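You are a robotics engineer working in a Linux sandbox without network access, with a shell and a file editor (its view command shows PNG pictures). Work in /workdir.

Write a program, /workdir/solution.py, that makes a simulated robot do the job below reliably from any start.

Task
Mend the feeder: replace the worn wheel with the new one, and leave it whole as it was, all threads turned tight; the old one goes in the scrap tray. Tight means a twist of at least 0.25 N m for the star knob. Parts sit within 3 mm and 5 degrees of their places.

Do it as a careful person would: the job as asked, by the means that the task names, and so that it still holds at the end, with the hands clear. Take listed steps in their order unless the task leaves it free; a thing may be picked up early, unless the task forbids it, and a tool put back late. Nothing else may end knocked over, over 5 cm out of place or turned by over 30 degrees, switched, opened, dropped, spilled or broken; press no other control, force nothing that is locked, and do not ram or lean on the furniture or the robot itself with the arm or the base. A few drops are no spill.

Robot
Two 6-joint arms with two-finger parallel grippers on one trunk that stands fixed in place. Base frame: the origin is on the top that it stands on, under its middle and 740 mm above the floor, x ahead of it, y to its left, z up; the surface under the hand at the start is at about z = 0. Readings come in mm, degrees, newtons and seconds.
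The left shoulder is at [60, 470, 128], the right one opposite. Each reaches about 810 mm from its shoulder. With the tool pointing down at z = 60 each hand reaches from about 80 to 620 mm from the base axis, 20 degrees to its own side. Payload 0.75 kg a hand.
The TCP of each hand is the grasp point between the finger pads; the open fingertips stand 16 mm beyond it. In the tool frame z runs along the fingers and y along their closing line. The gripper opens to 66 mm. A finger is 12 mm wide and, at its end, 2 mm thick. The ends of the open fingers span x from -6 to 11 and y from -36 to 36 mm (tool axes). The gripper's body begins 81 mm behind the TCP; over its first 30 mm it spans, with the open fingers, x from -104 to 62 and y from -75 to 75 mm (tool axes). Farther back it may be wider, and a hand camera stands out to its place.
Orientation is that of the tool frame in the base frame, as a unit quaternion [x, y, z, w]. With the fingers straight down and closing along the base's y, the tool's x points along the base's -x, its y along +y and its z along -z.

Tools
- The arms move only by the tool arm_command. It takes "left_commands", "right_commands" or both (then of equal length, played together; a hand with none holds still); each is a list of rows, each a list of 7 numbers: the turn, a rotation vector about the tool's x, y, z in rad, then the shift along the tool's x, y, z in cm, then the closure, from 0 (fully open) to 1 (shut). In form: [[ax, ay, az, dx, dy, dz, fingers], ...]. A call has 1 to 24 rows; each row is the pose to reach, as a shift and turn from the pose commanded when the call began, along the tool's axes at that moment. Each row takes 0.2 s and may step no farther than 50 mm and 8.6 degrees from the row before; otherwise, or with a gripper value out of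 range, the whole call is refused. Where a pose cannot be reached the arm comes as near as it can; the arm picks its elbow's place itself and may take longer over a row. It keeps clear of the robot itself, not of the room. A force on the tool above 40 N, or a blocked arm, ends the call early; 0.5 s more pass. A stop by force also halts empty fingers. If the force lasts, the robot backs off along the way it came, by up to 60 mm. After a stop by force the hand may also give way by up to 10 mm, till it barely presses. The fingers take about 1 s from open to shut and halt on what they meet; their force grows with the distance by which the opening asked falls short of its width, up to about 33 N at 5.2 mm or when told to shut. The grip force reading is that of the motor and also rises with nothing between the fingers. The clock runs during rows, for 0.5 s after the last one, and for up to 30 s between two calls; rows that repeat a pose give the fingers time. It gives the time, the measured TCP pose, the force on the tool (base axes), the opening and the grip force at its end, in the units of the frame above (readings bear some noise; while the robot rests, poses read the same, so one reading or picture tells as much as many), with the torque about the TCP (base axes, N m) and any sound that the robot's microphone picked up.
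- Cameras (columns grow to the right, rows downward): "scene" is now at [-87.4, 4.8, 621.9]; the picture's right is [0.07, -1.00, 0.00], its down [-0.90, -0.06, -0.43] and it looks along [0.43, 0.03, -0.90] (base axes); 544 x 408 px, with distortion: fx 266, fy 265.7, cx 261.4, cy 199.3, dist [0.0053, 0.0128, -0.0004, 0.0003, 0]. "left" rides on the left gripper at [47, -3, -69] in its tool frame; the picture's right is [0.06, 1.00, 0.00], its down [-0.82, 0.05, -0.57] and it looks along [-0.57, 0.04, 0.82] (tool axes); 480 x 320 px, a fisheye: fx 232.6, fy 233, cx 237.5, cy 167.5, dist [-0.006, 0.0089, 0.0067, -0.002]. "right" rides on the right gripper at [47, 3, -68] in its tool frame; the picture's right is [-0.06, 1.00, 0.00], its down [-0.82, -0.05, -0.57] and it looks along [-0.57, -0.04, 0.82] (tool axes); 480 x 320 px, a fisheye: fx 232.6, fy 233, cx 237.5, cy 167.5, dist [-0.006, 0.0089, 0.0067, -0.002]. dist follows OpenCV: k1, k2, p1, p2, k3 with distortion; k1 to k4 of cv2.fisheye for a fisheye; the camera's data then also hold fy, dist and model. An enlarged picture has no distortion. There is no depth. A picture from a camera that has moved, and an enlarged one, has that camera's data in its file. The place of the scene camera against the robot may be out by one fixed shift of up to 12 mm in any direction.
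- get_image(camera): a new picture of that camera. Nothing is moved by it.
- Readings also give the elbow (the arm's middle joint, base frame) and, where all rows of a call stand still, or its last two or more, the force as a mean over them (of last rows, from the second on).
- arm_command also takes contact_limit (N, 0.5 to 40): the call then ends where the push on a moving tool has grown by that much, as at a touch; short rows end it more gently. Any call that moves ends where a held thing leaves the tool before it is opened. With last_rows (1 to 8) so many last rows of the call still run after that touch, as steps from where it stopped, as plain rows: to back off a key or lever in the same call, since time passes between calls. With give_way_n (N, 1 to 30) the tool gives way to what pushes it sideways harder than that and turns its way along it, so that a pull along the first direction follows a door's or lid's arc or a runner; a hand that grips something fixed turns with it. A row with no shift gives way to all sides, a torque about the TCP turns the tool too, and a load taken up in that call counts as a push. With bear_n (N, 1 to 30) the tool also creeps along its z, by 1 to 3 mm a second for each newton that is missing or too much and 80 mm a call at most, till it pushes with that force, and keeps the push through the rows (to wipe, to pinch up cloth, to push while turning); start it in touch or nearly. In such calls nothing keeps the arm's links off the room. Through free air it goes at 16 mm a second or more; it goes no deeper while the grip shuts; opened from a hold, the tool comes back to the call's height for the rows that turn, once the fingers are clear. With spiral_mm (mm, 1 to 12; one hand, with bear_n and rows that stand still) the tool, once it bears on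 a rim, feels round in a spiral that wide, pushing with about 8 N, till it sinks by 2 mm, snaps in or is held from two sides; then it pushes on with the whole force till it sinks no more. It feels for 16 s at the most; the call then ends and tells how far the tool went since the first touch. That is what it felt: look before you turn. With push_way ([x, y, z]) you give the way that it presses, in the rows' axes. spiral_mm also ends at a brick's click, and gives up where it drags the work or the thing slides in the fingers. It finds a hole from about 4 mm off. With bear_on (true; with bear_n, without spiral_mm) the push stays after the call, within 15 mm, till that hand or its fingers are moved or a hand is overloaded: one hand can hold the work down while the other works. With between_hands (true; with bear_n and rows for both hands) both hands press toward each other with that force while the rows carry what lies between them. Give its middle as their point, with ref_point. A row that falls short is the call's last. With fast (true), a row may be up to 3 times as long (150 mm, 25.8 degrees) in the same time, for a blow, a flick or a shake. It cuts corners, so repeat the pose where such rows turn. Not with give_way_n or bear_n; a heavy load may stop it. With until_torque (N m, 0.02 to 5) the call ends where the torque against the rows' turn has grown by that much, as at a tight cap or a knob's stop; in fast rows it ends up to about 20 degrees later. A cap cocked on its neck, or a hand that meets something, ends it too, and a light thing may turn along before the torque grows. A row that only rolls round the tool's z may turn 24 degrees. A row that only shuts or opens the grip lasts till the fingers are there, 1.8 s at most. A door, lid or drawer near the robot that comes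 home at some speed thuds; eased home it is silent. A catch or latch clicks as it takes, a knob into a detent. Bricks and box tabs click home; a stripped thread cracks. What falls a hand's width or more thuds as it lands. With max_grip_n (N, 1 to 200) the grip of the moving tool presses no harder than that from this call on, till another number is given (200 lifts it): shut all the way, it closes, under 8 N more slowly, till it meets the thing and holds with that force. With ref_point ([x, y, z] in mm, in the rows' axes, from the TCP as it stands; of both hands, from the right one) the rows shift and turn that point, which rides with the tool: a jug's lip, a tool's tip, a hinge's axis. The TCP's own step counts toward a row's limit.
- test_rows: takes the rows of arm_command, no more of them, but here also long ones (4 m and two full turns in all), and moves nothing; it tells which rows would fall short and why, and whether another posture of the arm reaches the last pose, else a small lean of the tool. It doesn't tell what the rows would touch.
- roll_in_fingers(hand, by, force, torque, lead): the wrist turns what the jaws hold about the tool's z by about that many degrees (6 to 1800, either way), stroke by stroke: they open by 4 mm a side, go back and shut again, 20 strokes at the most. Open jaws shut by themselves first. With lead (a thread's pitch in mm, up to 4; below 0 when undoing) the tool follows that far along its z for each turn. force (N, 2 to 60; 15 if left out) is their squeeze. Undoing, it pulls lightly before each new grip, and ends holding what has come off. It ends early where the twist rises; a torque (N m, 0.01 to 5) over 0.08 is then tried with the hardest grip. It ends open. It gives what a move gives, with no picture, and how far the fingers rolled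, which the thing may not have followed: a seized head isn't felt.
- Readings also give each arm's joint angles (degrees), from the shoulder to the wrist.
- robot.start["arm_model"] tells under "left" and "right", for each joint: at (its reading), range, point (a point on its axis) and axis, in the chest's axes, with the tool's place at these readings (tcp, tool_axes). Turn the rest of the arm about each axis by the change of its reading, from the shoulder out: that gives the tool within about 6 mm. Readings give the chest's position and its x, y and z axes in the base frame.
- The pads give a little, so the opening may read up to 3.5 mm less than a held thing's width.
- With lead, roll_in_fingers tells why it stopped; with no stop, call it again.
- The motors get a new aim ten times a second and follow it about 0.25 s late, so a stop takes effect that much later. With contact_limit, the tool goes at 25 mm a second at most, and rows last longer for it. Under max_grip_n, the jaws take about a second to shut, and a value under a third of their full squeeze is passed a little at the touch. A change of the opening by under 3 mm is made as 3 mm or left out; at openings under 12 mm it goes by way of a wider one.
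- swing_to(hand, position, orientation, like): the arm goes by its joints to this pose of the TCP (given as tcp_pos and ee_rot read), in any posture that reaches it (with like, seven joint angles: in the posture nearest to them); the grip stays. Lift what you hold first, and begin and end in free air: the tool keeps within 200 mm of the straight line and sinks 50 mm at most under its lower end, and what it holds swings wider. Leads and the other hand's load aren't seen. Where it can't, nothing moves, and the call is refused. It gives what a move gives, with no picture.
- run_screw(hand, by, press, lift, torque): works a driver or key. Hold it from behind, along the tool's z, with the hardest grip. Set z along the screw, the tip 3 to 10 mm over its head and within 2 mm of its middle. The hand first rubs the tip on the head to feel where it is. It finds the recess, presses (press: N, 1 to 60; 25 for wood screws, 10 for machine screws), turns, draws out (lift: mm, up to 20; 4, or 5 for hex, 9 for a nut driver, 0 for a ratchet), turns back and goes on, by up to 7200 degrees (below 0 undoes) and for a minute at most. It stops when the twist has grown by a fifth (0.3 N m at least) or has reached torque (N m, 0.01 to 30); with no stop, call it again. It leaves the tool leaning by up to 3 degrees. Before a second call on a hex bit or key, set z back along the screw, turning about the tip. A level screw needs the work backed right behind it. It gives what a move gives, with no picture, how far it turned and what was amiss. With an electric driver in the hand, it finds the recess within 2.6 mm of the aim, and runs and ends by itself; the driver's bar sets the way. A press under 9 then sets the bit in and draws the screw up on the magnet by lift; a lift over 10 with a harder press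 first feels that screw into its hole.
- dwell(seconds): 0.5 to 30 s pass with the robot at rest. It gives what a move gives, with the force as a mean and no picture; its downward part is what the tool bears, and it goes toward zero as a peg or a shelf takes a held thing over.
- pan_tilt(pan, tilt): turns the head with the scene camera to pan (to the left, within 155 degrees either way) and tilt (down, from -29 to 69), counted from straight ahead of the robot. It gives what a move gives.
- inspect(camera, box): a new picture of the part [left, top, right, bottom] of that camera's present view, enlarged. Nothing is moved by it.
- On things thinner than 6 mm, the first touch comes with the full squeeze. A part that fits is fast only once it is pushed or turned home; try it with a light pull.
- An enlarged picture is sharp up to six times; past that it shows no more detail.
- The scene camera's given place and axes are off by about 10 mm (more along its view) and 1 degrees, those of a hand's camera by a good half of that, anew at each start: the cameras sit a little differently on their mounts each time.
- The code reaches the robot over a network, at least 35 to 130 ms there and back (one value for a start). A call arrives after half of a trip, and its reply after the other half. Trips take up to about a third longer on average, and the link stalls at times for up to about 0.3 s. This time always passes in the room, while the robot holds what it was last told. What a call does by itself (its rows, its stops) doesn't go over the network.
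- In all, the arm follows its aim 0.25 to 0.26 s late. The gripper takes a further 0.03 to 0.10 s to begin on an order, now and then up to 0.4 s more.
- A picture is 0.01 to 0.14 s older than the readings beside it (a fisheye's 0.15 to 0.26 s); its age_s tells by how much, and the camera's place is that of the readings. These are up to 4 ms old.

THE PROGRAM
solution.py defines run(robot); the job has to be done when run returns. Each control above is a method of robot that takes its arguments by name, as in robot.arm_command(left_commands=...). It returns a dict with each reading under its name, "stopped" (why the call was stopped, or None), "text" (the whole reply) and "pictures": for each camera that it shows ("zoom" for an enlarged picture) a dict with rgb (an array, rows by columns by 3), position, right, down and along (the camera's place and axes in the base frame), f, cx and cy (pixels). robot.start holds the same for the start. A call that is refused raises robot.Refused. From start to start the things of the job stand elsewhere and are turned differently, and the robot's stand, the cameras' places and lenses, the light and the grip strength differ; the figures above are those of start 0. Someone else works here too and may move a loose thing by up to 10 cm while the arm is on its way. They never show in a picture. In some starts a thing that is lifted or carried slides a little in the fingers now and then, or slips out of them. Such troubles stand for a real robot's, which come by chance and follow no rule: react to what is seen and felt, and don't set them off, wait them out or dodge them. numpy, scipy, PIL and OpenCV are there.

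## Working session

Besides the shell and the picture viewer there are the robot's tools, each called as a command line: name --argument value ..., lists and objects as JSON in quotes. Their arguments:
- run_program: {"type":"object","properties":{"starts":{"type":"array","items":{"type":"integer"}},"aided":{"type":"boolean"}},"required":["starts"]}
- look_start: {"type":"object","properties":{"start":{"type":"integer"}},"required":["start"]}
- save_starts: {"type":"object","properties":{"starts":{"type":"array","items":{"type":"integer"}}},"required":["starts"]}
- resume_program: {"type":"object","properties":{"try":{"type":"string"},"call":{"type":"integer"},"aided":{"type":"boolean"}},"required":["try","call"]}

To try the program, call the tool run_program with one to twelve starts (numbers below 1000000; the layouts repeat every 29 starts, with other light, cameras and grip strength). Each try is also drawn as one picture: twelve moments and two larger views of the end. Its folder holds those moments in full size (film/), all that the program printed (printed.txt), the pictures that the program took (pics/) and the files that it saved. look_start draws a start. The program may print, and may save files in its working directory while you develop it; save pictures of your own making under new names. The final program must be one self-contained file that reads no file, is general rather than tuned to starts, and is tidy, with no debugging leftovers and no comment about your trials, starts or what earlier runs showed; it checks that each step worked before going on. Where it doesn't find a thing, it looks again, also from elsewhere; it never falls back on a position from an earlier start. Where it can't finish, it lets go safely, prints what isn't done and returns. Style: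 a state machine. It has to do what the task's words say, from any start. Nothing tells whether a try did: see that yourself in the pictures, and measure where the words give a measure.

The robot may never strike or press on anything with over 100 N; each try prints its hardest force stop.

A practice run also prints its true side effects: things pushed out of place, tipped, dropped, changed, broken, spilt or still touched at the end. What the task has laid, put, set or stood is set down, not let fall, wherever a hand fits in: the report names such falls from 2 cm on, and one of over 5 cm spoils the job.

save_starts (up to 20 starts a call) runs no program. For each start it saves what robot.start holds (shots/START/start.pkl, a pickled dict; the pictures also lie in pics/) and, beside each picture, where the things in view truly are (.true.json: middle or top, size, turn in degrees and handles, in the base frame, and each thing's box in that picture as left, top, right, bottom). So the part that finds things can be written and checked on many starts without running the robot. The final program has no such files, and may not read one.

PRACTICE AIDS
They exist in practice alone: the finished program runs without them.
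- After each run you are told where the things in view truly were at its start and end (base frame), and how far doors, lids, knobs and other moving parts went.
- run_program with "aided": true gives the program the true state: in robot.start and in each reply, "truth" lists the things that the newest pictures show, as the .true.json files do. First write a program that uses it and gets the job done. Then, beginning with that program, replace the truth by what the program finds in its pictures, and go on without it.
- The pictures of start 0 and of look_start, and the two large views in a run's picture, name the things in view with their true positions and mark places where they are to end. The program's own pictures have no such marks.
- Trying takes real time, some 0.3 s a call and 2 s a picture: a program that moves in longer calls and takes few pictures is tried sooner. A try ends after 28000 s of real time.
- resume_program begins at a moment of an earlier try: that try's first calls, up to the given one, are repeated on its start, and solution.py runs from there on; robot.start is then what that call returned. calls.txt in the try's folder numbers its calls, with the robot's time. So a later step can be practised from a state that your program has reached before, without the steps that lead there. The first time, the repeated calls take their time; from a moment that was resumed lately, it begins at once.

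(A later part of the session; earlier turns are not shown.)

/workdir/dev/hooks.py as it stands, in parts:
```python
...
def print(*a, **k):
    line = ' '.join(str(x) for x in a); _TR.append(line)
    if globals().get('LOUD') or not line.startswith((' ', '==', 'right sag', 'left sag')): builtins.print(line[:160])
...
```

```bash
cd /workdir; cat dev/hooks.py dev/x_drop.py dev/fallen.py dev/fake.py dev/stat.py dev/show.py dev/slips.py; diff -r old/src_020 src | head -300
```

```text
# ======== development hooks
import pickle, time, traceback
np.set_printoptions(precision=2, suppress=True, linewidth=240)
FITS, LOG = [], []
import builtins
_TR = []
def print(*a, **k):
    line = ' '.join(str(x) for x in a); _TR.append(line)
    if globals().get('LOUD') or not line.startswith((' ', '==', 'right sag', 'left sag')): builtins.print(line[:160])
CALLS = [0]
def deg6(v): return np.r_[v[:3], np.degrees(v[3:])]
def p4(T): return None if T is None else np.r_[T[:3, 3], yaw_of(T)]
_si = Shot.__init__
def _init(self, p): _si(self, p); self.raw = p['rgb']
Shot.__init__ = _init
def keep(tag, f, **more):
    s = f.shot
    FITS.append(dict(tag=tag, model=getattr(f.model, 'name', 'fingers'), half=getattr(f.model, 'half', 0), T=f.T, cov=f.cov, share=f.share, count=f.count, good=f.good, blockers=f.blockers,
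                     jpg=cv2.imencode('.png', s.raw)[1], f=s.f, centre=s.centre, **more))
_sight = Bench.sight
def sight(self, lens, camera, thing, T, doubt, blockers=(), loose=True):
    t = time.process_time(); f = _sight(self, lens, camera, thing, T, doubt, blockers, loose)
    keep(lens.name, f, expected=inv(camera) @ T, doubt=doubt, camera=camera)
    print(f'    [{CALLS[0]}] #{len(FITS)-1} {lens.name} sees {thing.name} {f.share:.2f}/{f.count}{"" if f.good else " BAD"} off', deg6(gap(T, camera @ f.T)), 'sd', deg6(np.sqrt(np.diag(turned(f.cov, inv(camera))))), f'exp {np.sqrt(doubt[0,0]):.1f} {time.process_time()-t:.1f}s')
    return f
Bench.sight = sight
_bf = best_fit
def best_fit(model, *a):
    f = _bf(model, *a)
    if isinstance(model, Fingers): keep('fingers', f); print(f'    #{len(FITS)-1} fingers {f.share:.2f}/{f.count}', inv(f.T)[:3, 3])
    return f
def traced(cls, name, show):
    old = getattr(cls, name)
    def new(self, *a, **k):
        r = old(self, *a, **k); print(f'   [{CALLS[0]}] {name}', *show(self, r, *a, **k)); return r
    setattr(cls, name, new)
traced(Arm, 'slide', lambda s, r, goal, push, mm=3: (s.side, f'left {r:.1f} push {push}', s.miss(goal), 'F', s.force, 'drag', np.array(s.drags[1][-3:]), np.array(s.drags[-1][-3:])))
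traced(Arm, 'settle', lambda s, r, goal, tol, tries=8: (s.side, s.miss(goal), 'F', s.force))
traced(Arm, 'wiggle', lambda s, r, d: (d, p4(s.tool), 'F', s.force))
traced(Arm, 'roll', lambda s, r, d, *a, **k: (f'{d:.0f}', r, 'gap', s.opening, 'F', s.force, 'T', s.torque))
traced(Arm, 'regain_aim', lambda s, r: (s.side, np.degrees(s.lag), np.degrees(s.sag)))
traced(Hands, 'travel', lambda s, r, arm, goal: (arm.side, p4(goal @ inv(arm.held)), 'miss', arm.miss(goal), f'J7 {arm.chain.roll_of(arm.tool):.0f} stretch {norm(arm.chain.wrist(arm.read)):.0f} gap {arm.opening}'))
traced(Hands, 'see_load', lambda s, r, arm, needed=1: (deg6(gap(SAME, downward(0, 0, 0, 0) @ arm.held @ flat(yaw=-yaw_of(downward(0, 0, 0, 0) @ arm.held)))), f'{yaw_of(downward(0,0,0,0) @ arm.held):.1f}', 'gap', arm.opening))
traced(Hands, 'knob_height', lambda s, r, *a: (f'{r:.2f}',))
traced(Hands, 'pull_tight', lambda s, r, arm, running: (f'{r:.2f} running {running:.2f}',))
traced(Bench, 'spot_for', lambda s, r, arm, taker=None: (arm.load.name, p4(r), taker and taker.side))
traced(Bench, 'find', lambda s, r, view, thing: (thing.name, r, p4(s.poses.get(thing))))
for _n in [s.name.lower() for s in State if s is not State.DONE]:
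    def _wrap(name, old):
        def new(self):
            print(f'== [{CALLS[0]}] {name}  t={time.time()-T0:.0f}s'); STATES.append((CALLS[0], name, snapshot(self))); return old(self)
        return new
    setattr(Job, _n, _wrap(_n, getattr(Job, _n)))
STATES = []
THINGS = {t.name: t for t in (FEEDER, TRAY, KNOB, PLATE, NEW_WHEEL, WORN_WHEEL)}
def snapshot(job):
    import copy
    arms = [{k: copy.deepcopy(v) for k, v in a.__dict__.items() if k not in ('robot', 'chain', 'lens', 'load')} | {'load': a.load and a.load.name} for a in job.arms]
    b = job.bench
    return dict(arms=arms, poses={t.name: T.copy() for t, T in b.poses.items()}, seated=[t.name for t in b.seated], bare=np.packbits(b.bare), clutter=b.clutter.astype(np.float16), job={k: v for k, v in job.__dict__.items() if isinstance(v, (bool, int, float))})
class Counted:
    def __init__(s, robot): s._r = robot
    def __getattr__(s, k):
        v = getattr(s._r, k)
        if k in ('start', 'Refused'): return v
        def call(**kw):
            CALLS[0] += 1; r = v(**kw)
            if r.get('stopped'): print(f'   [{CALLS[0]}] STOPPED', r['stopped'])
            snd = [l for l in r.get('text', '').split('\n') if 'sound' in l or 'hear' in l]
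            if snd: print(f'   [{CALLS[0]}] SOUND', snd)
            return r
        return call
_pl = Arm.play
def _play(self, aims, **o):
    try: return _pl(self, aims, **o)
    finally: LOG.append((CALLS[0], self.side, self.q.copy(), self.lag, np.r_[self.force, self.torque], self.sag.copy(), self.band.copy(), self.tool @ self.held, self.opening, self.aim_known))
Arm.play = _play
def run(robot):
    global T0; T0 = time.time()
    job = Job(Counted(robot))
    try: job.run()
    except Exception: traceback.print_exc(); print(traceback.format_exc())
    finally:
        for a in job.arms: print(a.side, 'sag', np.degrees(a.sag), 'band', np.degrees(a.band))
        print('calls', CALLS[0], f'real {time.time()-T0:.0f}s cpu {time.process_time():.0f}s')
        open('trace.txt', 'w').write('\n'.join(_TR)); pickle.dump(FITS, open('fits.pkl', 'wb')); pickle.dump(LOG, open('log.pkl', 'wb')); pickle.dump(STATES, open('states.pkl', 'wb'))

# ======== drop experiment (practice only)
DROP = {'at': None}
_follow = Arm.follow
def follow(self, poses):
    if DROP['at'] is None or not self.load or len(poses) < 4: return _follow(self, poses)
    k = int(np.clip(DROP['at'] * len(poses), 1, len(poses) - 1)); DROP['at'] = None
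    old = self.play
    def play(aims, **o):
        aims = aims[:min(k + 3, len(aims))]; first = max(0, len(aims) - 20)
        if first: old(aims[:first])
        aims = aims[first:]; steps = inv(self.aim) @ aims
        c = np.full(len(steps), 1.0); c[max(0, len(aims) - 3):] = 1 - min(66, self.load.width + 5) / 66
        rows = np.c_[rotvec(steps[:, :3, :3]), steps[:, :3, 3] / 10, c]
        reply = self.robot.arm_command(**{self.side + "_commands": rows.tolist()}); self.note(reply); self.closure = c[-1]
        self.aim = self.aim @ steps[-1]
        if reply['stopped']: self.aim, self.aim_known = self.chain.forward(self.q + self.sag)[0], False
    self.play = play
    try: _follow(self, poses)
    finally: del self.play
    print('DROP', self.load.name, 'from', (poses[k] @ self.held)[:3, 3].round())
    raise Trouble('dropped')
Arm.follow = follow
def run(robot):
    global T0; T0 = time.time()
    job = Job(Counted(robot)); hands, bench = job.hands, job.bench
    rng = np.random.default_rng(int(abs(robot.start['left_tcp_pos'][0] * 1000)))
    shots = []
    try:
        for s in ('clear_view', 'survey', 'undo_knob', 'survey', 'lift_plate', 'survey'): getattr(job, s)()
        lost = set()
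        for k in range(14):
            left = [p for p in (KNOB, PLATE, NEW_WHEEL, WORN_WHEEL) if p not in lost]
            if not left: break
            part = left[k % len(left)]
            try:
                arm = hands.fetch(part, [0, 0])
                goal = bench.poses[TRAY] @ flat(z=84) if part is WORN_WHEEL and not bench.in_tray(arm.tool) else hands.feeder @ raised(part.seat, part.entry + 16)
                if part is not PLATE: goal = flat(*goal[:3, 3], yaw_of(arm.tool @ arm.held))
                elif abs(wrap(yaw_of(goal) - yaw_of(arm.tool @ arm.held))) > 90: goal = goal @ flat(yaw=180)
                DROP['at'] = rng.uniform(0.35, 0.95); hands.travel(arm, goal)
            except Trouble as t:
                if 'dropped' not in str(t): print('trouble', t)
            DROP['at'] = None
            job.recover(); [a.setbacks.clear() for a in job.arms]; job.survey()
            r = job.robot.get_image(camera='scene'); t = [t for t in r['truth'] if t['name'] == part.name]
            ok = part in bench.poses
            print('  ->' if ok else 'FALLEN', part.name, t and t[0].get('centre'), t and t[0].get('size'))
            if not ok:
                lost.add(part)
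                if t:
                    c = np.array(t[0]['centre']) + np.r_[(hands.feeder[:2, 3] - [x for x in r['truth'] if x['name'] == 'strap feeder'][0]['centre'][:2]), 0]
                    sh = job.scene.shoot(carry(inv(job.outlook), c + np.array([[part.radius, part.radius, 0], [-part.radius, -part.radius, 0]])), 20)
                    shots.append(dict(name=part.name, raw=sh.raw, f=sh.f, centre=sh.centre, camera=job.outlook, c=c, whole=r['pictures']['scene'], snap=snapshot(job), truth=t[0]))
    except Exception: print(traceback.format_exc()[-150:])
    finally:
        pickle.dump(shots, open('shots.pkl', 'wb')); open('trace.txt', 'w').write('\n'.join(_TR)); pickle.dump(FITS, open('fits.pkl', 'wb'))
exec(open('/workdir/dev/lib.py').read())
from multiprocessing import Pool
class RB:
    def __init__(s,p): s.start={'pictures':{'scene':p}}
    def get_image(s,camera): return s.start
def bench_of(snap):
    b=Bench([]); b.poses={THINGS[k]:T for k,T in snap['poses'].items()}; b.seated={THINGS[k] for k in snap['seated']}; return b
def one(a):
    tag,s=a; th=THINGS[s['name']]; b=bench_of(s['snap']); b.forget(th)
    lens=Lens(RB(s['whole']),'scene'); shot=Shot(dict(rgb=s['raw'],f=s['f'],cx=s['centre'][0],cy=s['centre'][1])); shot.raw=s['raw']
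    lens.shoot=lambda *a:shot; v=View(lens,s['camera']); P=v.patches(th); eye=s['camera'][:3,3]
    c=eye+(s['c']-eye)*(th.level-eye[2])/(s['c'][2]-eye[2]); k=[i for i,T in enumerate(P) if norm(T[:2,3]-c[:2])<30]
    if not k: print(tag,'NO PATCH'); P=[flat(*c[:2],0,s['truth']['yaw'])]; k=[0]
    t=time.process_time(); f=b.sight(lens,s['camera'],th,P[k[0]]@th.attitudes,spread((10,10,25),np.degrees(7/th.radius)))
    T=s['camera']@f.T; mid=carry(T,[(th.bounds.min(0)+th.bounds.max(0))/2])[0]
    print(tag,th.name,'rank',k[0],f'poff {norm(P[k[0]][:2,3]-c[:2]):.0f} share {f.share:.2f}/{f.count} tilt {tilt_of(T):.0f} true {s["truth"]["tilt"]}','off',mid-s['c'],f'{time.process_time()-t:.1f}s')
    return draw(th,shot,f.T,f.blockers,400/shot.size[0],f'{tag} {f.share:.2f}')
A=[(f'{d.split("start")[-1]}.{k}',s) for d in sorted(glob.glob('/workdir/runs/021_start*')) for k,s in enumerate(pickle.load(open(d+'/shots.pkl','rb')))]
if sys.argv[1:]: A=[a for a in A if a[0] in sys.argv[1:] or a[1]['name'].split()[-1] in sys.argv[1:]]
with Pool(2) as p: sheet(p.map(one,A),5)
"""A crude kinematic stand-in for the robot, to check the planner and code paths offline."""
import sys,pickle,glob,json,os,time
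src=''.join(open(f).read() for f in sorted(glob.glob('/workdir/src/[a-z]_*.py')))+open('/workdir/dev/hooks.py').read()
open('/tmp/all.py','w').write(src); exec(compile(src,'/tmp/all.py','exec'))
def truth_of(n):
    T={}
    for f in glob.glob(f'/workdir/shots/{n}/pics/*.true.json'):
        d=json.load(open(f)); d=d if isinstance(d,list) else d.get('things',d)
        T.update({t['name']:t for t in d if 'centre' in t})
    return T
class FR:
    class Refused(Exception): pass
    def __init__(s,n):
        s.start=pickle.load(open(f'/workdir/shots/{n}/start.pkl','rb')); t=truth_of(n)
        g=lambda k:flat(*t[k]['centre'][:2],0,t[k]['yaw'])
        F=g('strap feeder'); s.P={FEEDER:F,NEW_WHEEL:g('new wheel'),TRAY:g('scrap tray') if 'scrap tray' in t else {2:flat(215,140,0,-85),5:flat(230,100,0,-82)}[n]}
        for p in (KNOB,PLATE,WORN_WHEEL): s.P[p]=F@p.seat
        s.ch={h:Chain(s.start['arm_model'][h],s.start['chest position']) for h in('left','right')}
        s.q={h:np.radians(s.start[h+'_joint angles'])[JOINTS] for h in s.ch}
        s.sag=np.radians([0,-1.2,-.4,0,0,0]); s.band=np.radians([.35,.6,.5,.2,.25,.4])
        s.aim={h:s.ch[h].forward(s.q[h]+s.sag)[0] for h in s.ch}; s.gap={h:66. for h in s.ch}; s.held={h:None for h in s.ch}; s.F={h:0 for h in s.ch}; s.tq=0.15
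        s.thread=0.0; s.lim={h:np.radians(s.start['arm_model'][h]['range'])[JOINTS] for h in s.ch}; s.qs=[]; s.rows=0; s.minmast=1e9
    def reply(s,stopped=None):
        r={'stopped':stopped,'text':''}
        for h in s.ch:
            T=s.ch[h].forward(s.q[h])[0]
            r.update({h+'_tcp_pos':T[:3,3],h+'_ee_rot':Rotation.from_matrix(T[:3,:3]).as_quat(),h+'_joint angles':np.insert(np.degrees(s.q[h]),2,0),h+'_finger_gap':s.gap[h],h+'_force':[0,0,s.F[h]],h+'_torque':[0,0,s.tq]})
        return r
    def go(s,h,aim):
        c=s.ch[h]; qa=c.inverse(aim,s.q[h]); old=c.forward(s.q[h])[0]
        assert norm(gap(c.forward(qa)[0],aim)*LEVER)<2,('unreachable',aim)
        q=np.clip(s.q[h],qa-s.sag-s.band,qa-s.sag+s.band); T=c.forward(q)[0]; s.F[h]=0; s.aim[h]=aim
        if np.any(qa<s.lim[h][:,0]) or np.any(qa>s.lim[h][:,1]): print('!!LIMIT',h,np.degrees(qa))
        if s.held[h]:
            p,H=s.held[h]; W=T@H; S=s.P[FEEDER]@p.seat; lo,hi=0,1e9
            if apart(W,S)<6:
                lo=S[2,3]
                if p is KNOB:
                    s.thread+=wrap(yaw_of(T)-yaw_of(old))/360*1.25 if s.P[p][2,3]<lo+8.5 else 0; s.thread=min(s.thread,8)
                    s.tq=0.15+max(0,-s.thread)*10; lo+=s.thread; hi=lo if s.thread<8 else 1e9
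            dz=np.clip(W[2,3],lo,hi)-W[2,3]; s.F[h]=2*dz
            if dz: q=c.inverse(raised(T,dz),q); T=c.forward(q)[0]
            s.P[p]=T@H
            if p is KNOB and apart(W,S)<6 and s.thread<8 and W[2,3]<S[2,3]+9: s.P[p]=flat(*S[:2,3],s.P[p][2,3],yaw_of(s.P[p]))
        s.q[h]=q; s.qs.append(np.degrees(q)); s.rows+=1; s.minmast=min(s.minmast,norm(carry(T,HAND)[:,:2],axis=1).min())
    def arm_command(s,until_torque=None,**k):
        (key,rows),=k.items(); h=key.split('_')[0]; a0=s.aim[h]; last=SAME; assert len(rows)<=24
        for r in rows:
            S=pose(np.array(r[3:6])*10,rot(r[:3])); d=gap(SAME,inv(last)@S); last=S
            assert norm(d[:3])<=50 and (np.degrees(norm(d[3:]))<=8.6 or (norm(d[3:5])<1e-6 and abs(np.degrees(d[5]))<=24)),d
            s.go(h,a0@S); T=s.ch[h].forward(s.q[h])[0]
            if r[6]==1 and not s.held[h]:
                s.gap[h]=0
                for p in (KNOB,PLATE,WORN_WHEEL,NEW_WHEEL):
                    if norm((s.P[p]@p.grasps[0])[:3,3]-T[:3,3])<9: s.held[h]=(p,inv(T)@s.P[p]); s.gap[h]=p.width; break
            elif r[6]<1: s.held[h]=None; s.gap[h]=66*(1-r[6])
            if until_torque and s.tq>0.45: return s.reply('the torque grew')
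        return s.reply()
    def swing_to(s,hand,position,orientation,like): s.go(hand,pose(position,Rotation.from_quat(orientation).as_matrix())); return s.reply()
    def pan_tilt(s,**k): return s.reply()
    def get_image(s,camera): return {'pictures':s.start['pictures']}
class FF:
    good=True; count=100
    def __init__(s,T,share): s.T,s.cov,s.share=T,spread(.2,.2),share; s.good=share>.5
def fsight(self,lens,camera,thing,T,doubt,blockers=(),loose=True):
    P=R.P[thing]; P=P@flat(yaw=-round((yaw_of(P)-yaw_of(T))/thing.period)*thing.period)
    return FF(inv(camera)@P,1.0 if apart(P,T)<35 else 0.2)
Bench.sight=fsight
View.patches=lambda s,thing,count=4:[levelled(R.P[thing])]
Lens.shoot=lambda s,*a:None
def best_fit(model,shot,e,*a): return FF(e,1)
Fit=lambda m,s,T,*a:FF(T,1)
_mc=Bench.map_clutter
def mc(self,view):
    if not self.bare.any(): _mc(self,view); self.clutter[GRID[...,0]<250]*=1
Bench.map_clutter=mc
if __name__=='__main__':
    os.chdir('/tmp')
    for n in map(int,sys.argv[1:]):
        R=FR(n); print('#########',n); run(R); qs=np.array(R.qs); print('RESULT',n,'rows',R.rows,'mast',round(R.minmast),'qmin',qs.min(0).round(),'qmax',qs.max(0).round())
exec(open('/workdir/dev/lib.py').read())
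import re,collections
def trace(d):
    return open(d+'/trace.txt').read() if os.path.exists(d+'/trace.txt') else open(d+'/printed.txt').read()
S=collections.defaultdict(list)
for run in sys.argv[1:]:
  for d in sorted(glob.glob(f'/workdir/runs/{int(run):03d}_start*'),key=lambda d:int(d.split('start')[-1])):
    n=d.split('start')[-1]; t=trace(d); ev=[]
    for l in t.split('\n'):
        m=re.search(r'#(\d+) (\w+) sees ([a-z ]+) ([\d.]+)/(\d+)( BAD)?',l)
        if m:
            if not m.group(6): S[('scene' if m.group(2)=='scene' else 'hand',m.group(3))].append((float(m.group(4)),int(m.group(5)),f'{run}:{n}#{m.group(1)}'))
            elif int(m.group(1))>2: ev.append(f'#{m.group(1)} {m.group(2)} {m.group(3)} {m.group(4)}/{m.group(5)}')
        if re.search('Could not|SOUND|wiggle|Not done|Traceback|search  t',l) or ('STOPPED' in l and 'torque' not in l): ev.append(l.strip()[:110])
    print(f'{run}:{n}',re.findall(r'calls \d+',t),'; '.join(ev)[:900])
for k in sorted(S):
    v=sorted(S[k]); print(k,len(v),'median',v[len(v)//2][0],'low',v[:3],'mincount',min(x[1] for x in v))
exec(open('/workdir/dev/lib.py').read())
# usage: show.py cols scale run:start idx idx ... run:start idx ...
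cols,scale=int(sys.argv[1]),float(sys.argv[2]); ims=[]
for a in sys.argv[3:]:
    if ':' in a: F=fits_of(a); r=a; continue
    d=F[int(a)]; ims.append(draw(model_of(d),shot_of(d),d['T'],d['blockers'],scale,f"{r} #{a} {d['model']} {d['share']:.2f}/{d['count']}"))
sheet(ims,cols)
exec(open('/workdir/dev/lib.py').read())
import re
for run in sys.argv[1:]:
  for d in sorted(glob.glob(f'/workdir/runs/{int(run):03d}_start*')):
    t=open(d+'/trace.txt').read(); L={l[0]:l for l in pickle.load(open(d+'/log.pkl','rb'))}
    for m in re.finditer(r'\[(\d+)\] STOPPED (.*left the tool)',t):
        c=int(m.group(1)); ks=[k for k in L if k<=c]; g=max(k for k in ks if k<c and L[k][8]>L[ks[-2]][8]+5)
        what=re.search(r'Could not ([a-z ]+)',t[m.end():]).group(1)
        print(d[-11:],what,m.group(2)[11:18],'gripped at',L[ks[ks.index(g)+1]][7][:3,3],'before',L[ks[-2]][7][:3,3],'at stop',L[ks[-1]][7][:3,3],'calls since grip',c-g)
diff -r old/src_020/b_vision.py src/b_vision.py
5,6c5,6
< # Bare metal mirrors the room, so it may be either brighter or bluer than what lies beside it.
< GREEN, BRIGHT, DARK, RED, WARM, YELLOW, COOL, METAL = range(8)
---
> # The last kinds allow two channels: bare metal mirrors the room, and brown may lie on green or on red.
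> GREEN, BRIGHT, DARK, RED, WARM, YELLOW, COOL, METAL, GREY, BROWN = range(10)
9c9
< CHANNELS = CHANNELS[[(kind, kind) for kind in range(METAL)] + [(BRIGHT, COOL)]]
---
> CHANNELS = CHANNELS[[(kind, kind) for kind in range(METAL)] + [(BRIGHT, COOL), (DARK, COOL), (WARM, YELLOW)]]
79c79
<     """The silhouette of an upright prism with a smooth section."""
---
>     """The silhouette of a prism with a smooth section."""
82c82
<     rows = [top[seen < 0], foot[seen > 0.05]]
---
>     rows = [top[(seen < 0) == (eye[2] > z1)], foot[((seen < 0) == (eye[2] < z0)) & (np.abs(seen) > 0.05)]]
89a90,95
> def on_faces(marks, z0, z1, eye):
>     """Level marks, put on whichever of a body's two level faces is plainly in view."""
>     rows = [marks + np.eye(11)[2] * z for z, side in ((z0, -1), (z1, 1)) if side * unit(eye - z * UP)[2] > 0.25]
>     return rows[0] if rows else marks[:0]
> 
> 
228,229c234,235
< def best_fit(model, shot, expected, doubt, blockers, search):
<     """Fit a model that is expected at a pose with this covariance (camera frame).
---
> def best_fit(model, shot, poses, doubt, blockers, search):
>     """Fit a model that is expected at one of these poses, with this covariance (camera frame).
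234,238c240,245
<     sight, axis = unit(expected[:3, 3]), expected[:3, 2]
<     turn, depth = 5 / model.radius, 7 / model.radius * norm(expected[:3, 3])
<     turns = ladder(min(np.radians(model.period / 2), 2 * np.sqrt(axis @ doubt[3:, 3:] @ axis)), turn)
<     depths = ladder(min(search, 2 * np.sqrt(sight @ doubt[:3, :3] @ sight)), depth)
<     guesses = [nudged(expected, np.r_[sight * mm, axis * angle]) for angle in turns for mm in depths]
---
>     guesses = []
>     for T in poses:
>         sight, axis = unit(T[:3, 3]), T[:3, 2]
>         turns = ladder(min(np.radians(model.period / 2), 2 * np.sqrt(axis @ doubt[3:, 3:] @ axis)), 5 / model.radius)
>         depths = ladder(2 * np.sqrt(sight @ doubt[:3, :3] @ sight), 7 / model.radius * norm(T[:3, 3]))
>         guesses += [nudged(T, np.r_[sight * mm, axis * angle]) for angle in turns for mm in depths]
241c248
<     for _, start, guess in sorted(slid, key=lambda s: -s[0])[:6]:
---
>     for _, start, guess in sorted(slid, key=lambda s: -s[0])[:5 + len(poses) // 4]:
diff -r old/src_020/c_models.py src/c_models.py
23c23
<     period, twins, least_share, least_count = 360, [SAME], 0.7, 50
---
>     period, twins, turns, least_share, least_count = 360, [SAME], [(0, 0, 0)], 0.7, 50
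27a28,29
>         turns = Rotation.from_euler("ZYX", self.turns, degrees=True).as_matrix()
>         self.attitudes = np.array([pose(self.level * UP, turn) @ flat(z=-self.level) for turn in turns])
35c37
<     name, period, least_count = "feeder", 180, 70
---
>     name, period, turns, least_count = "feeder", 180, [(0, 0, 0), (180, 0, 0)], 70
76a79,81
>     travel = 0.0
>     turns = [(0, 0, 0)] + [(yaw, 0, roll) for yaw in range(0, 360, 24) for roll in (30, 60, 90)]
> 
83a89,90
>     bush = np.vstack([loop(circle(5.94, count=24), 0, YELLOW), loop(circle(4.25, count=24), 0, DARK, 0.3)])
>     twins = [SAME, pose((0, 0, 22.25), rot([np.pi, 0, 0]))]
88,89c95
<         return np.vstack([walled(self.star, 3.0, 19.25, eye, RED), loop(circle(5.94, count=24), 19.25, YELLOW),
<                           loop(circle(4.25, count=24), 19.25, DARK, 0.3)])
---
>         return np.vstack([walled(self.star, 3.0, 19.25, eye, RED), on_faces(self.bush, 0.0, 19.25, eye)])
96a103,104
>     holes = np.vstack([loop(circle(4.62, x, count=16), 0, DARK) for x in (POST_X, SHAFT_X, IDLER_X, STUD_X)])
>     turns = [(0, pitch, roll) for pitch in (0, 18, -18) for roll in (0, 40, -40, 75, -75, 110, -110, 145, -145, 180)]
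101,102c109,112
<         top = polygon(rectangle(86, 16.05, -2), 7, METAL, 3.0)
<         holes = [loop(circle(4.62, x, count=16), 7, DARK) for x in (POST_X, SHAFT_X, IDLER_X, STUD_X)]
---
>         if unit(eye)[2] > 0.55:
>             bar = polygon(rectangle(86, 16.05, -2), 7, METAL, 3.0)
>         else:
>             bar = rounded_box((-88, -16.05, 0), (84, 16.05, 7), 0.1, eye, GREY, 3.0, 1.0)
104c114
<         return np.vstack([top, *holes, handle[handle[:, 2] > 9]])
---
>         return np.vstack([bar, on_faces(self.holes, 0, 7, eye), handle[handle[:, 2] > 9]])
111a122
>     hub = np.vstack([loop(circle(14.57, count=40), 0, COOL), polygon(rectangle(6.35, 6.35), 0, DARK, 1.3)])
120,121c131
<         return np.vstack([walled(circle(26, count=72), 1.05, 22.95, eye, self.rim),
<                           loop(circle(14.57, count=40), 24, COOL), polygon(rectangle(6.35, 6.35), 24, DARK, 1.3)])
---
>         return np.vstack([walled(circle(26, count=72), 1.05, 22.95, eye, self.rim), on_faces(self.hub, 0, 24, eye)])
126c136
< WORN_WHEEL = Wheel("worn wheel", YELLOW, [(0.09, 0.5), (-0.04, 0.3), (-2.6, -0.3)])
---
> WORN_WHEEL = Wheel("worn wheel", BROWN, [(0.09, 0.5), (-0.04, 0.3), (-2.6, -0.3)])
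diff -r old/src_020/f_bench.py src/f_bench.py
51a52,60
>     def place(self, thing, T):
>         """Note where a thing was seen. A part that is in its seat rides with the feeder."""
>         self.poses[thing] = T
>         if isinstance(thing, Part) and FEEDER in self.poses:
>             off = inv(self.poses[FEEDER] @ thing.seat) @ T
>             if apart(off, SAME) < 5 and tilt_of(off) < 6 and -7 < off[2, 3] < thing.travel + 5:
>                 self.forget(thing)
>                 self.seated.add(thing)
> 
55,56c64,69
<     def floor(self, T):
<         return TRAY.floor if self.in_tray(T) else 0.0
---
>     def floor(self, thing, T):
>         return TRAY.floor if isinstance(thing, Part) and self.in_tray(T) else 0.0
> 
>     def stands(self, thing, T):
>         """Whether a pose, as seen, is an upright one on the table or in the tray."""
>         return tilt_of(T) < 10 and abs(T[2, 3] - self.floor(thing, T)) < (15 if isinstance(thing, Part) else 45)
60,61c73,74
<     def sight(self, lens, camera, thing, T, doubt, blockers=(), loose=True):
<         """Fit a thing that is expected at pose T, with this covariance, to a new enlarged picture.
---
>     def sight(self, lens, camera, thing, poses, doubt, blockers=(), loose=True):
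>         """Fit a thing that is expected at one of these poses, with this covariance, to a new enlarged picture.
63c76
<         A loose thing may have been turned end for end, so its twin poses are tried too.
---
>         A loose thing may have been turned over or end for end, so its twin poses are tried too.
65c78
<         expected = inv(camera) @ T
---
>         expected = inv(camera) @ np.array(poses)
68c81
<                   if other is not thing and apart(P, T) < 220}
---
>                   if other is not thing and apart(P, poses[0]) < 220}
71,72c84,85
<             poses = {**others, **{part: seen @ part.seat for part in self.seated if thing is FEEDER}}
<             return [*blockers] + [planes for other, P in poses.items() for planes in placed(other.hull, P, 1.5)]
---
>             near = {**others, **{part: seen @ part.seat for part in self.seated if thing is FEEDER}}
>             return [*blockers] + [planes for other, P in near.items() for planes in placed(other.hull, P, 1.5)]
74,75c87,88
<         shot = lens.shoot(carry(expected, thing.bounds), search)
<         seen = best_fit(thing, shot, expected, turned(doubt, camera), hiding(expected), search).T
---
>         shot = lens.shoot(carry(expected, thing.bounds).reshape(-1, 3), search)
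>         seen = best_fit(thing, shot, expected, turned(doubt, camera), hiding(expected[0]), search).T
81c94
<         """Look for a thing where it last stood and at the patches of its colour. Returns whether it was found.
---
>         """Look for a thing where it last was, then at the patches of its colour. Returns whether it was found.
85c98
<         last = self.poses.get(thing)
---
>         last, eye = self.poses.get(thing), view.camera[:3, 3]
87,101c100,116
<         places = [(T @ flat(yaw=turn), 4 if thing.period >= 180 else 180) for T in view.patches(thing)
<                   for turn in ((0, 180) if thing is FEEDER else (0,))]
<         for T, swing in ([] if last is None else [(last, 5)]) + places:
<             T = levelled(T, self.floor(T) if isinstance(thing, Part) else 0.0)
<             fit = self.sight(view.lens, view.camera, thing, T, spread((10, 10, 12), (1, 1, swing)), view.blockers)
<             seen = view.camera @ fit.T
<             eye, ray = view.camera[:3, 3], seen[:3, 3] - view.camera[:3, 3]
<             found = flat(*(eye + ray * (T[2, 3] - eye[2]) / ray[2]), yaw_of(seen))
<             taken = isinstance(thing, Part) and any(apart(found, P) < 25 for P in others)
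<             if fit.good and tilt_of(seen) < 12 and not taken:
<                 if thing is FEEDER:
<                     view.camera = found @ inv(fit.T)
<                     found = self.feeder_way(view, found, last)
<                 self.poses[thing] = found
<                 return True
---
>         trials = [([last], spread(10, (1, 1, 5)))] if last is not None else []
>         trials += [(T @ thing.attitudes, spread((10, 10, 25), np.degrees(7 / thing.radius))) for T in view.patches(thing)]
>         for poses, doubt in trials:
>             fit = self.sight(view.lens, view.camera, thing, poses, doubt, view.blockers)
>             found = view.camera @ fit.T
>             if not fit.good or isinstance(thing, Part) and any(norm(gap(found, P)[:3]) < 12 for P in others):
>                 continue
>             if self.stands(thing, found):
>                 ray = found[:3, 3] - eye
>                 found = flat(*(eye + ray * (self.floor(thing, found) - eye[2]) / ray[2]), yaw_of(found))
>             elif not isinstance(thing, Part) or not -15 < carry(found, thing.bounds)[:, 2].min() < 90:
>                 continue
>             if thing is FEEDER:
>                 view.camera = found @ inv(fit.T)
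>                 found = self.feeder_way(view, found, last)
>             self.place(thing, found)
>             return True
108c123
<             shares = [self.sight(view.lens, view.camera, KNOB, T @ flat(yaw=turn) @ KNOB.seat, doubt).share
---
>             shares = [self.sight(view.lens, view.camera, KNOB, [T @ flat(yaw=turn) @ KNOB.seat], doubt).share
```

```bash
cd /workdir; cat dev/lib.py; nproc; python3 - <<'E'
import pickle,numpy as np
np.set_printoptions(precision=2,suppress=True)
s=pickle.load(open('shots/0/start.pkl','rb'))
m=s['arm_model']['left']
for k in m: print(k,np.array(m[k]).tolist())
print(s['chest position'])
E
```

```text
import glob,pickle,json,os,sys,time
_src=''.join(open(f).read() for f in sorted(glob.glob('/workdir/src/[a-z]_*.py')))
open('/tmp/all.py','w').write(_src); exec(compile(_src,'/tmp/all.py','exec'))
np.set_printoptions(precision=2, suppress=True, linewidth=220)
THINGS = {t.name: t for t in (FEEDER, TRAY, KNOB, PLATE, NEW_WHEEL, WORN_WHEEL)}
def deg6(v): return np.r_[v[:3],np.degrees(v[3:])]
def loadpic(path):
    p=json.load(open(path[:-4]+'.json')); p['rgb']=cv2.imread(path)[...,::-1].copy(); return p
def rundir(r): return r if os.path.isdir(r) else glob.glob(f'/workdir/runs/{int(r.split(":")[0]):03d}_start{r.split(":")[1]}')[0]
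def fits_of(r): return pickle.load(open(rundir(r)+'/fits.pkl','rb'))
def model_of(d): return THINGS.get(d['model']) or Fingers(d['half']*2)
def shot_of(d):
    raw=cv2.imdecode(d['jpg'],1); s=Shot(dict(rgb=raw,f=d['f'],cx=d['centre'][0],cy=d['centre'][1])); s.raw=raw; return s
def draw(model,shot,T,blockers,scale=1.0,text='',gain=1.0):
    im=cv2.resize((shot.raw[...,::-1]*gain).clip(0,255).astype(np.uint8),None,fx=scale,fy=scale,interpolation=cv2.INTER_CUBIC)
    P,px,n,kinds,w=visible_outline(model,T,shot,blockers)
    if len(P):
        off,cl=seek_edges(shot,px,n,kinds,max(2.0,0.5*shot.f/np.median(P[:,2])))
        for p,o,c in zip(px,off,cl):
            cv2.circle(im,tuple(np.round(((p+0.5)*scale-0.5)*16).astype(int)),18,(0,255,0) if abs(o)<1.4 and c>0.25 else (255,0,255) if c>0.25 else (255,255,0),-1,cv2.LINE_AA,4)
    cv2.putText(im,text,(4,16),0,0.5,(0,0,0),3); cv2.putText(im,text,(4,16),0,0.5,(0,255,255),1)
    return im
def sheet(ims,cols,out='/tmp/a.png'):
    h=max(i.shape[0] for i in ims); w=max(i.shape[1] for i in ims); P=[]
    for i in ims:
        c=np.zeros((h,w,3),np.uint8); c[:i.shape[0],:i.shape[1]]=i; P.append(c)
    while len(P)%cols: P.append(np.zeros((h,w,3),np.uint8))
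    cv2.imwrite(out,np.vstack([np.hstack(P[j:j+cols]) for j in range(0,len(P),cols)]))
def truth_of(n):
    T={}
    for f in glob.glob(f'/workdir/shots/{n}/pics/*.true.json'):
        d=json.load(open(f)); d=d if isinstance(d,list) else d.get('things',d)
        T.update({t['name']:t for t in d if 'centre' in t})
    return T
2
at [50.7, 11.38, 0.01, 66.43, -0.02, 103.26, 50.49]
range [[-175.0, 175.0], [-104.0, 70.0], [0.0, 0.0], [2.0, 178.0], [-175.0, 175.0], [-105.0, 126.0], [-175.0, 175.0]]
point [[60.0, 470.0, -48.0], [60.0, 470.0, 0.0], [60.0, 470.0, 0.0], [134.5, 379.0, 282.4], [258.3, 227.8, 324.6], [320.2, 152.1, 345.7], [319.0, 153.6, 241.0]]
axis [[0.0, 0.0, -1.0], [0.7738, 0.6334, 0.0], [0.0, 0.0, 0.0], [0.7738, 0.6334, 0.0], [-0.6191, 0.7564, -0.2111], [0.7738, 0.6335, 0.0003], [0.0116, -0.0146, 0.9998]]
slides [False, False, False, False, False, False, False]
tcp [318.0, 155.0, 146.0]
tool_axes [[-0.9999, 0.0028, 0.0108], [0.0029, 0.9999, 0.0146], [-0.0108, 0.0146, -0.9998]]
[0.2, 0.2, 128.1]
```

```bash
cd /workdir; grep -h -E "DROP|FALLEN|  ->|trouble" runs/021_start*/trace.txt | cut -c1-110 | paste - - | awk '{print}' | cut -c1-190 | head -70
```

```text
DROP star knob from [ 151. -129.  101.]	FALLEN star knob [175.0, -132.0, 18.0] [38.0, 38.0, 20.0]
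DROP new wheel from [207. -62. 101.]	FALLEN new wheel [248.0, -92.0, 26.0] [52.0, 52.0, 24.0]
DROP bridge plate from [ 208. -141.   59.]	  -> bridge plate [232.0, -187.0, 13.0] [172.0, 32.0, 26.0]
DROP worn wheel from [101. 207.  83.]	  -> worn wheel [81.0, 102.0, 12.0] [52.0, 52.0, 24.0]
DROP bridge plate from [188. -70. 101.]	  -> bridge plate [207.0, -121.0, 41.0] [172.0, 32.0, 26.0]
DROP worn wheel from [128. 200.  58.]	FALLEN worn wheel [121.0, 139.0, 26.0] [52.0, 52.0, 24.0]
trouble the bridge plate is not where it was	  -> bridge plate [207.0, -121.0, 41.0] [172.0, 32.0, 26.0]
trouble the bridge plate is not where it was	  -> bridge plate [207.0, -121.0, 41.0] [172.0, 32.0, 26.0]
trouble the bridge plate is not where it was	  -> bridge plate [207.0, -121.0, 41.0] [172.0, 32.0, 26.0]
trouble the bridge plate is not where it was	  -> bridge plate [207.0, -121.0, 41.0] [172.0, 32.0, 26.0]
trouble the bridge plate is not where it was	  -> bridge plate [207.0, -121.0, 41.0] [172.0, 32.0, 26.0]
trouble the bridge plate is not where it was	  -> bridge plate [207.0, -121.0, 41.0] [172.0, 32.0, 26.0]
trouble the bridge plate is not where it was	  -> bridge plate [207.0, -121.0, 41.0] [172.0, 32.0, 26.0]
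trouble the bridge plate is not where it was	  -> bridge plate [207.0, -121.0, 41.0] [172.0, 32.0, 26.0]
DROP star knob from [ 343. -104.  101.]	  -> star knob [321.0, -143.0, 10.0] [38.0, 38.0, 20.0]
DROP bridge plate from [243. -78.  75.]	  -> bridge plate [237.0, -79.0, 13.0] [172.0, 32.0, 26.0]
DROP new wheel from [332.  11.  88.]	FALLEN new wheel [318.0, -66.0, 56.0] [52.0, 52.0, 24.0]
DROP star knob from [334. -99. 105.]	  -> star knob [301.0, -199.0, 10.0] [38.0, 38.0, 20.0]
DROP bridge plate from [319. -27. 101.]	FALLEN bridge plate [175.0, 35.0, 13.0] [172.0, 32.0, 26.0]
DROP worn wheel from [177.  16.  81.]	  -> worn wheel [210.0, 17.0, 12.0] [52.0, 52.0, 24.0]
DROP star knob from [ 318. -138.   80.]	  -> star knob [258.0, -138.0, 10.0] [38.0, 38.0, 20.0]
DROP worn wheel from [161. 121.  58.]	  -> worn wheel [180.0, 89.0, 48.0] [52.0, 52.0, 24.0]
DROP star knob from [324. -95. 101.]	  -> star knob [318.0, -102.0, 40.0] [38.0, 38.0, 20.0]
trouble the worn wheel is not where it was	  -> worn wheel [180.0, 89.0, 48.0] [52.0, 52.0, 24.0]
trouble the star knob is not where it was	FALLEN star knob [318.0, -102.0, 40.0] [38.0, 38.0, 20.0]
trouble the worn wheel is not where it was	  -> worn wheel [180.0, 89.0, 48.0] [52.0, 52.0, 24.0]
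trouble the worn wheel is not where it was	  -> worn wheel [180.0, 89.0, 48.0] [52.0, 52.0, 24.0]
trouble the worn wheel is not where it was	  -> worn wheel [180.0, 89.0, 48.0] [52.0, 52.0, 24.0]
DROP star knob from [ 194. -182.   71.]	FALLEN star knob [79.0, -271.0, 18.0] [38.0, 38.0, 20.0]
DROP new wheel from [250. -88.  88.]	  -> new wheel [60.0, -161.0, 12.0] [52.0, 52.0, 24.0]
DROP worn wheel from [231. 153.  84.]	  -> worn wheel [164.0, 87.0, 52.0] [52.0, 52.0, 24.0]
DROP bridge plate from [ 241. -262.   77.]	  -> bridge plate [227.0, -296.0, 13.0] [172.0, 32.0, 26.0]
DROP new wheel from [ 160. -117.   69.]	  -> new wheel [112.0, -131.0, 12.0] [52.0, 52.0, 24.0]
trouble the worn wheel is not where it was	  -> worn wheel [164.0, 87.0, 52.0] [52.0, 52.0, 24.0]
DROP bridge plate from [ 250. -269.  101.]	  -> bridge plate [224.0, -299.0, 13.0] [172.0, 32.0, 26.0]
DROP new wheel from [238. -75.  88.]	FALLEN new wheel [198.0, -60.0, 56.0] [52.0, 52.0, 24.0]
DROP bridge plate from [ 248. -249.  101.]	  -> bridge plate [220.0, -287.0, 13.0] [172.0, 32.0, 26.0]
trouble the worn wheel is not where it was	  -> worn wheel [164.0, 87.0, 52.0] [52.0, 52.0, 24.0]
DROP bridge plate from [253. -94. 101.]	  -> bridge plate [322.0, -167.0, 13.0] [172.0, 32.0, 26.0]
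trouble the worn wheel is not where it was	  -> worn wheel [164.0, 87.0, 52.0] [52.0, 52.0, 24.0]
DROP bridge plate from [253. -94. 101.]	FALLEN bridge plate [272.0, -121.0, 44.0] [172.0, 32.0, 26.0]
trouble the worn wheel is not where it was	  -> worn wheel [164.0, 87.0, 52.0] [52.0, 52.0, 24.0]
trouble the star knob is not where it was	  -> star knob [164.0, -216.0, 10.0] [38.0, 38.0, 20.0]
DROP bridge plate from [178. -70.  99.]	FALLEN bridge plate [232.0, -87.0, 43.0] [172.0, 32.0, 26.0]
trouble the fingers met something beside the worn wheel	FALLEN worn wheel [170.0, -42.0, 46.0] [52.0, 52.0, 24.0]
DROP new wheel from [ 150. -183.   71.]	FALLEN new wheel [136.0, -201.0, 23.0] [52.0, 52.0, 24.0]
trouble the star knob is not where it was	FALLEN star knob [162.0, -215.0, 13.0] [38.0, 38.0, 20.0]
DROP star knob from [ 142. -127.   77.]	  -> star knob [] []
DROP bridge plate from [116. 122.  75.]	  -> bridge plate [] []
DROP new wheel from [176.  18.  88.]	FALLEN new wheel [] []
DROP star knob from [149. -74. 101.]	FALLEN star knob [145.0, -112.0, 40.0] [38.0, 38.0, 20.0]
DROP bridge plate from [153.  30. 101.]	  -> bridge plate [127.0, 56.0, 52.0] [172.0, 32.0, 26.0]
trouble the feeder is not where it was	FALLEN worn wheel [164.0, 8.0, 46.0] [52.0, 52.0, 24.0]
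trouble the bridge plate is not where it was	  -> bridge plate [127.0, 56.0, 52.0] [172.0, 32.0, 26.0]
trouble the bridge plate is not where it was	  -> bridge plate [127.0, 56.0, 52.0] [172.0, 32.0, 26.0]
trouble the bridge plate is not where it was	  -> bridge plate [127.0, 56.0, 52.0] [172.0, 32.0, 26.0]
trouble the bridge plate is not where it was	  -> bridge plate [127.0, 56.0, 52.0] [172.0, 32.0, 26.0]
trouble the bridge plate is not where it was	  -> bridge plate [127.0, 56.0, 52.0] [172.0, 32.0, 26.0]
trouble the bridge plate is not where it was	  -> bridge plate [127.0, 56.0, 52.0] [172.0, 32.0, 26.0]
trouble the bridge plate is not where it was	  -> bridge plate [127.0, 56.0, 52.0] [172.0, 32.0, 26.0]
trouble the bridge plate is not where it was	  -> bridge plate [127.0, 56.0, 52.0] [172.0, 32.0, 26.0]
trouble the star knob is not where it was	  -> star knob [21.0, -91.0, 10.0] [38.0, 38.0, 20.0]
DROP bridge plate from [176.  40. 101.]	FALLEN bridge plate [167.0, 87.0, 68.0] [172.0, 32.0, 26.0]
trouble the feeder is not where it was	FALLEN worn wheel [208.0, 75.0, 46.0] [52.0, 52.0, 24.0]
DROP new wheel from [195.  -5. 101.]	FALLEN new wheel [235.0, -28.0, 26.0] [52.0, 52.0, 24.0]
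DROP star knob from [139. -17. 101.]	  -> star knob [46.0, -124.0, 10.0] [38.0, 38.0, 20.0]
DROP star knob from [129. -63. 101.]	  -> star knob [140.0, -144.0, 10.0] [38.0, 38.0, 20.0]
DROP star knob from [128. -96.  49.]	  -> star knob [146.0, -114.0, 10.0] [38.0, 38.0, 20.0]
DROP star knob from [139. -17. 101.]	  -> star knob [163.0, -157.0, 10.0] [38.0, 38.0, 20.0]
DROP star knob from [140. -39. 101.]	  -> star knob [62.0, -94.0, 10.0] [38.0, 38.0, 20.0]
```

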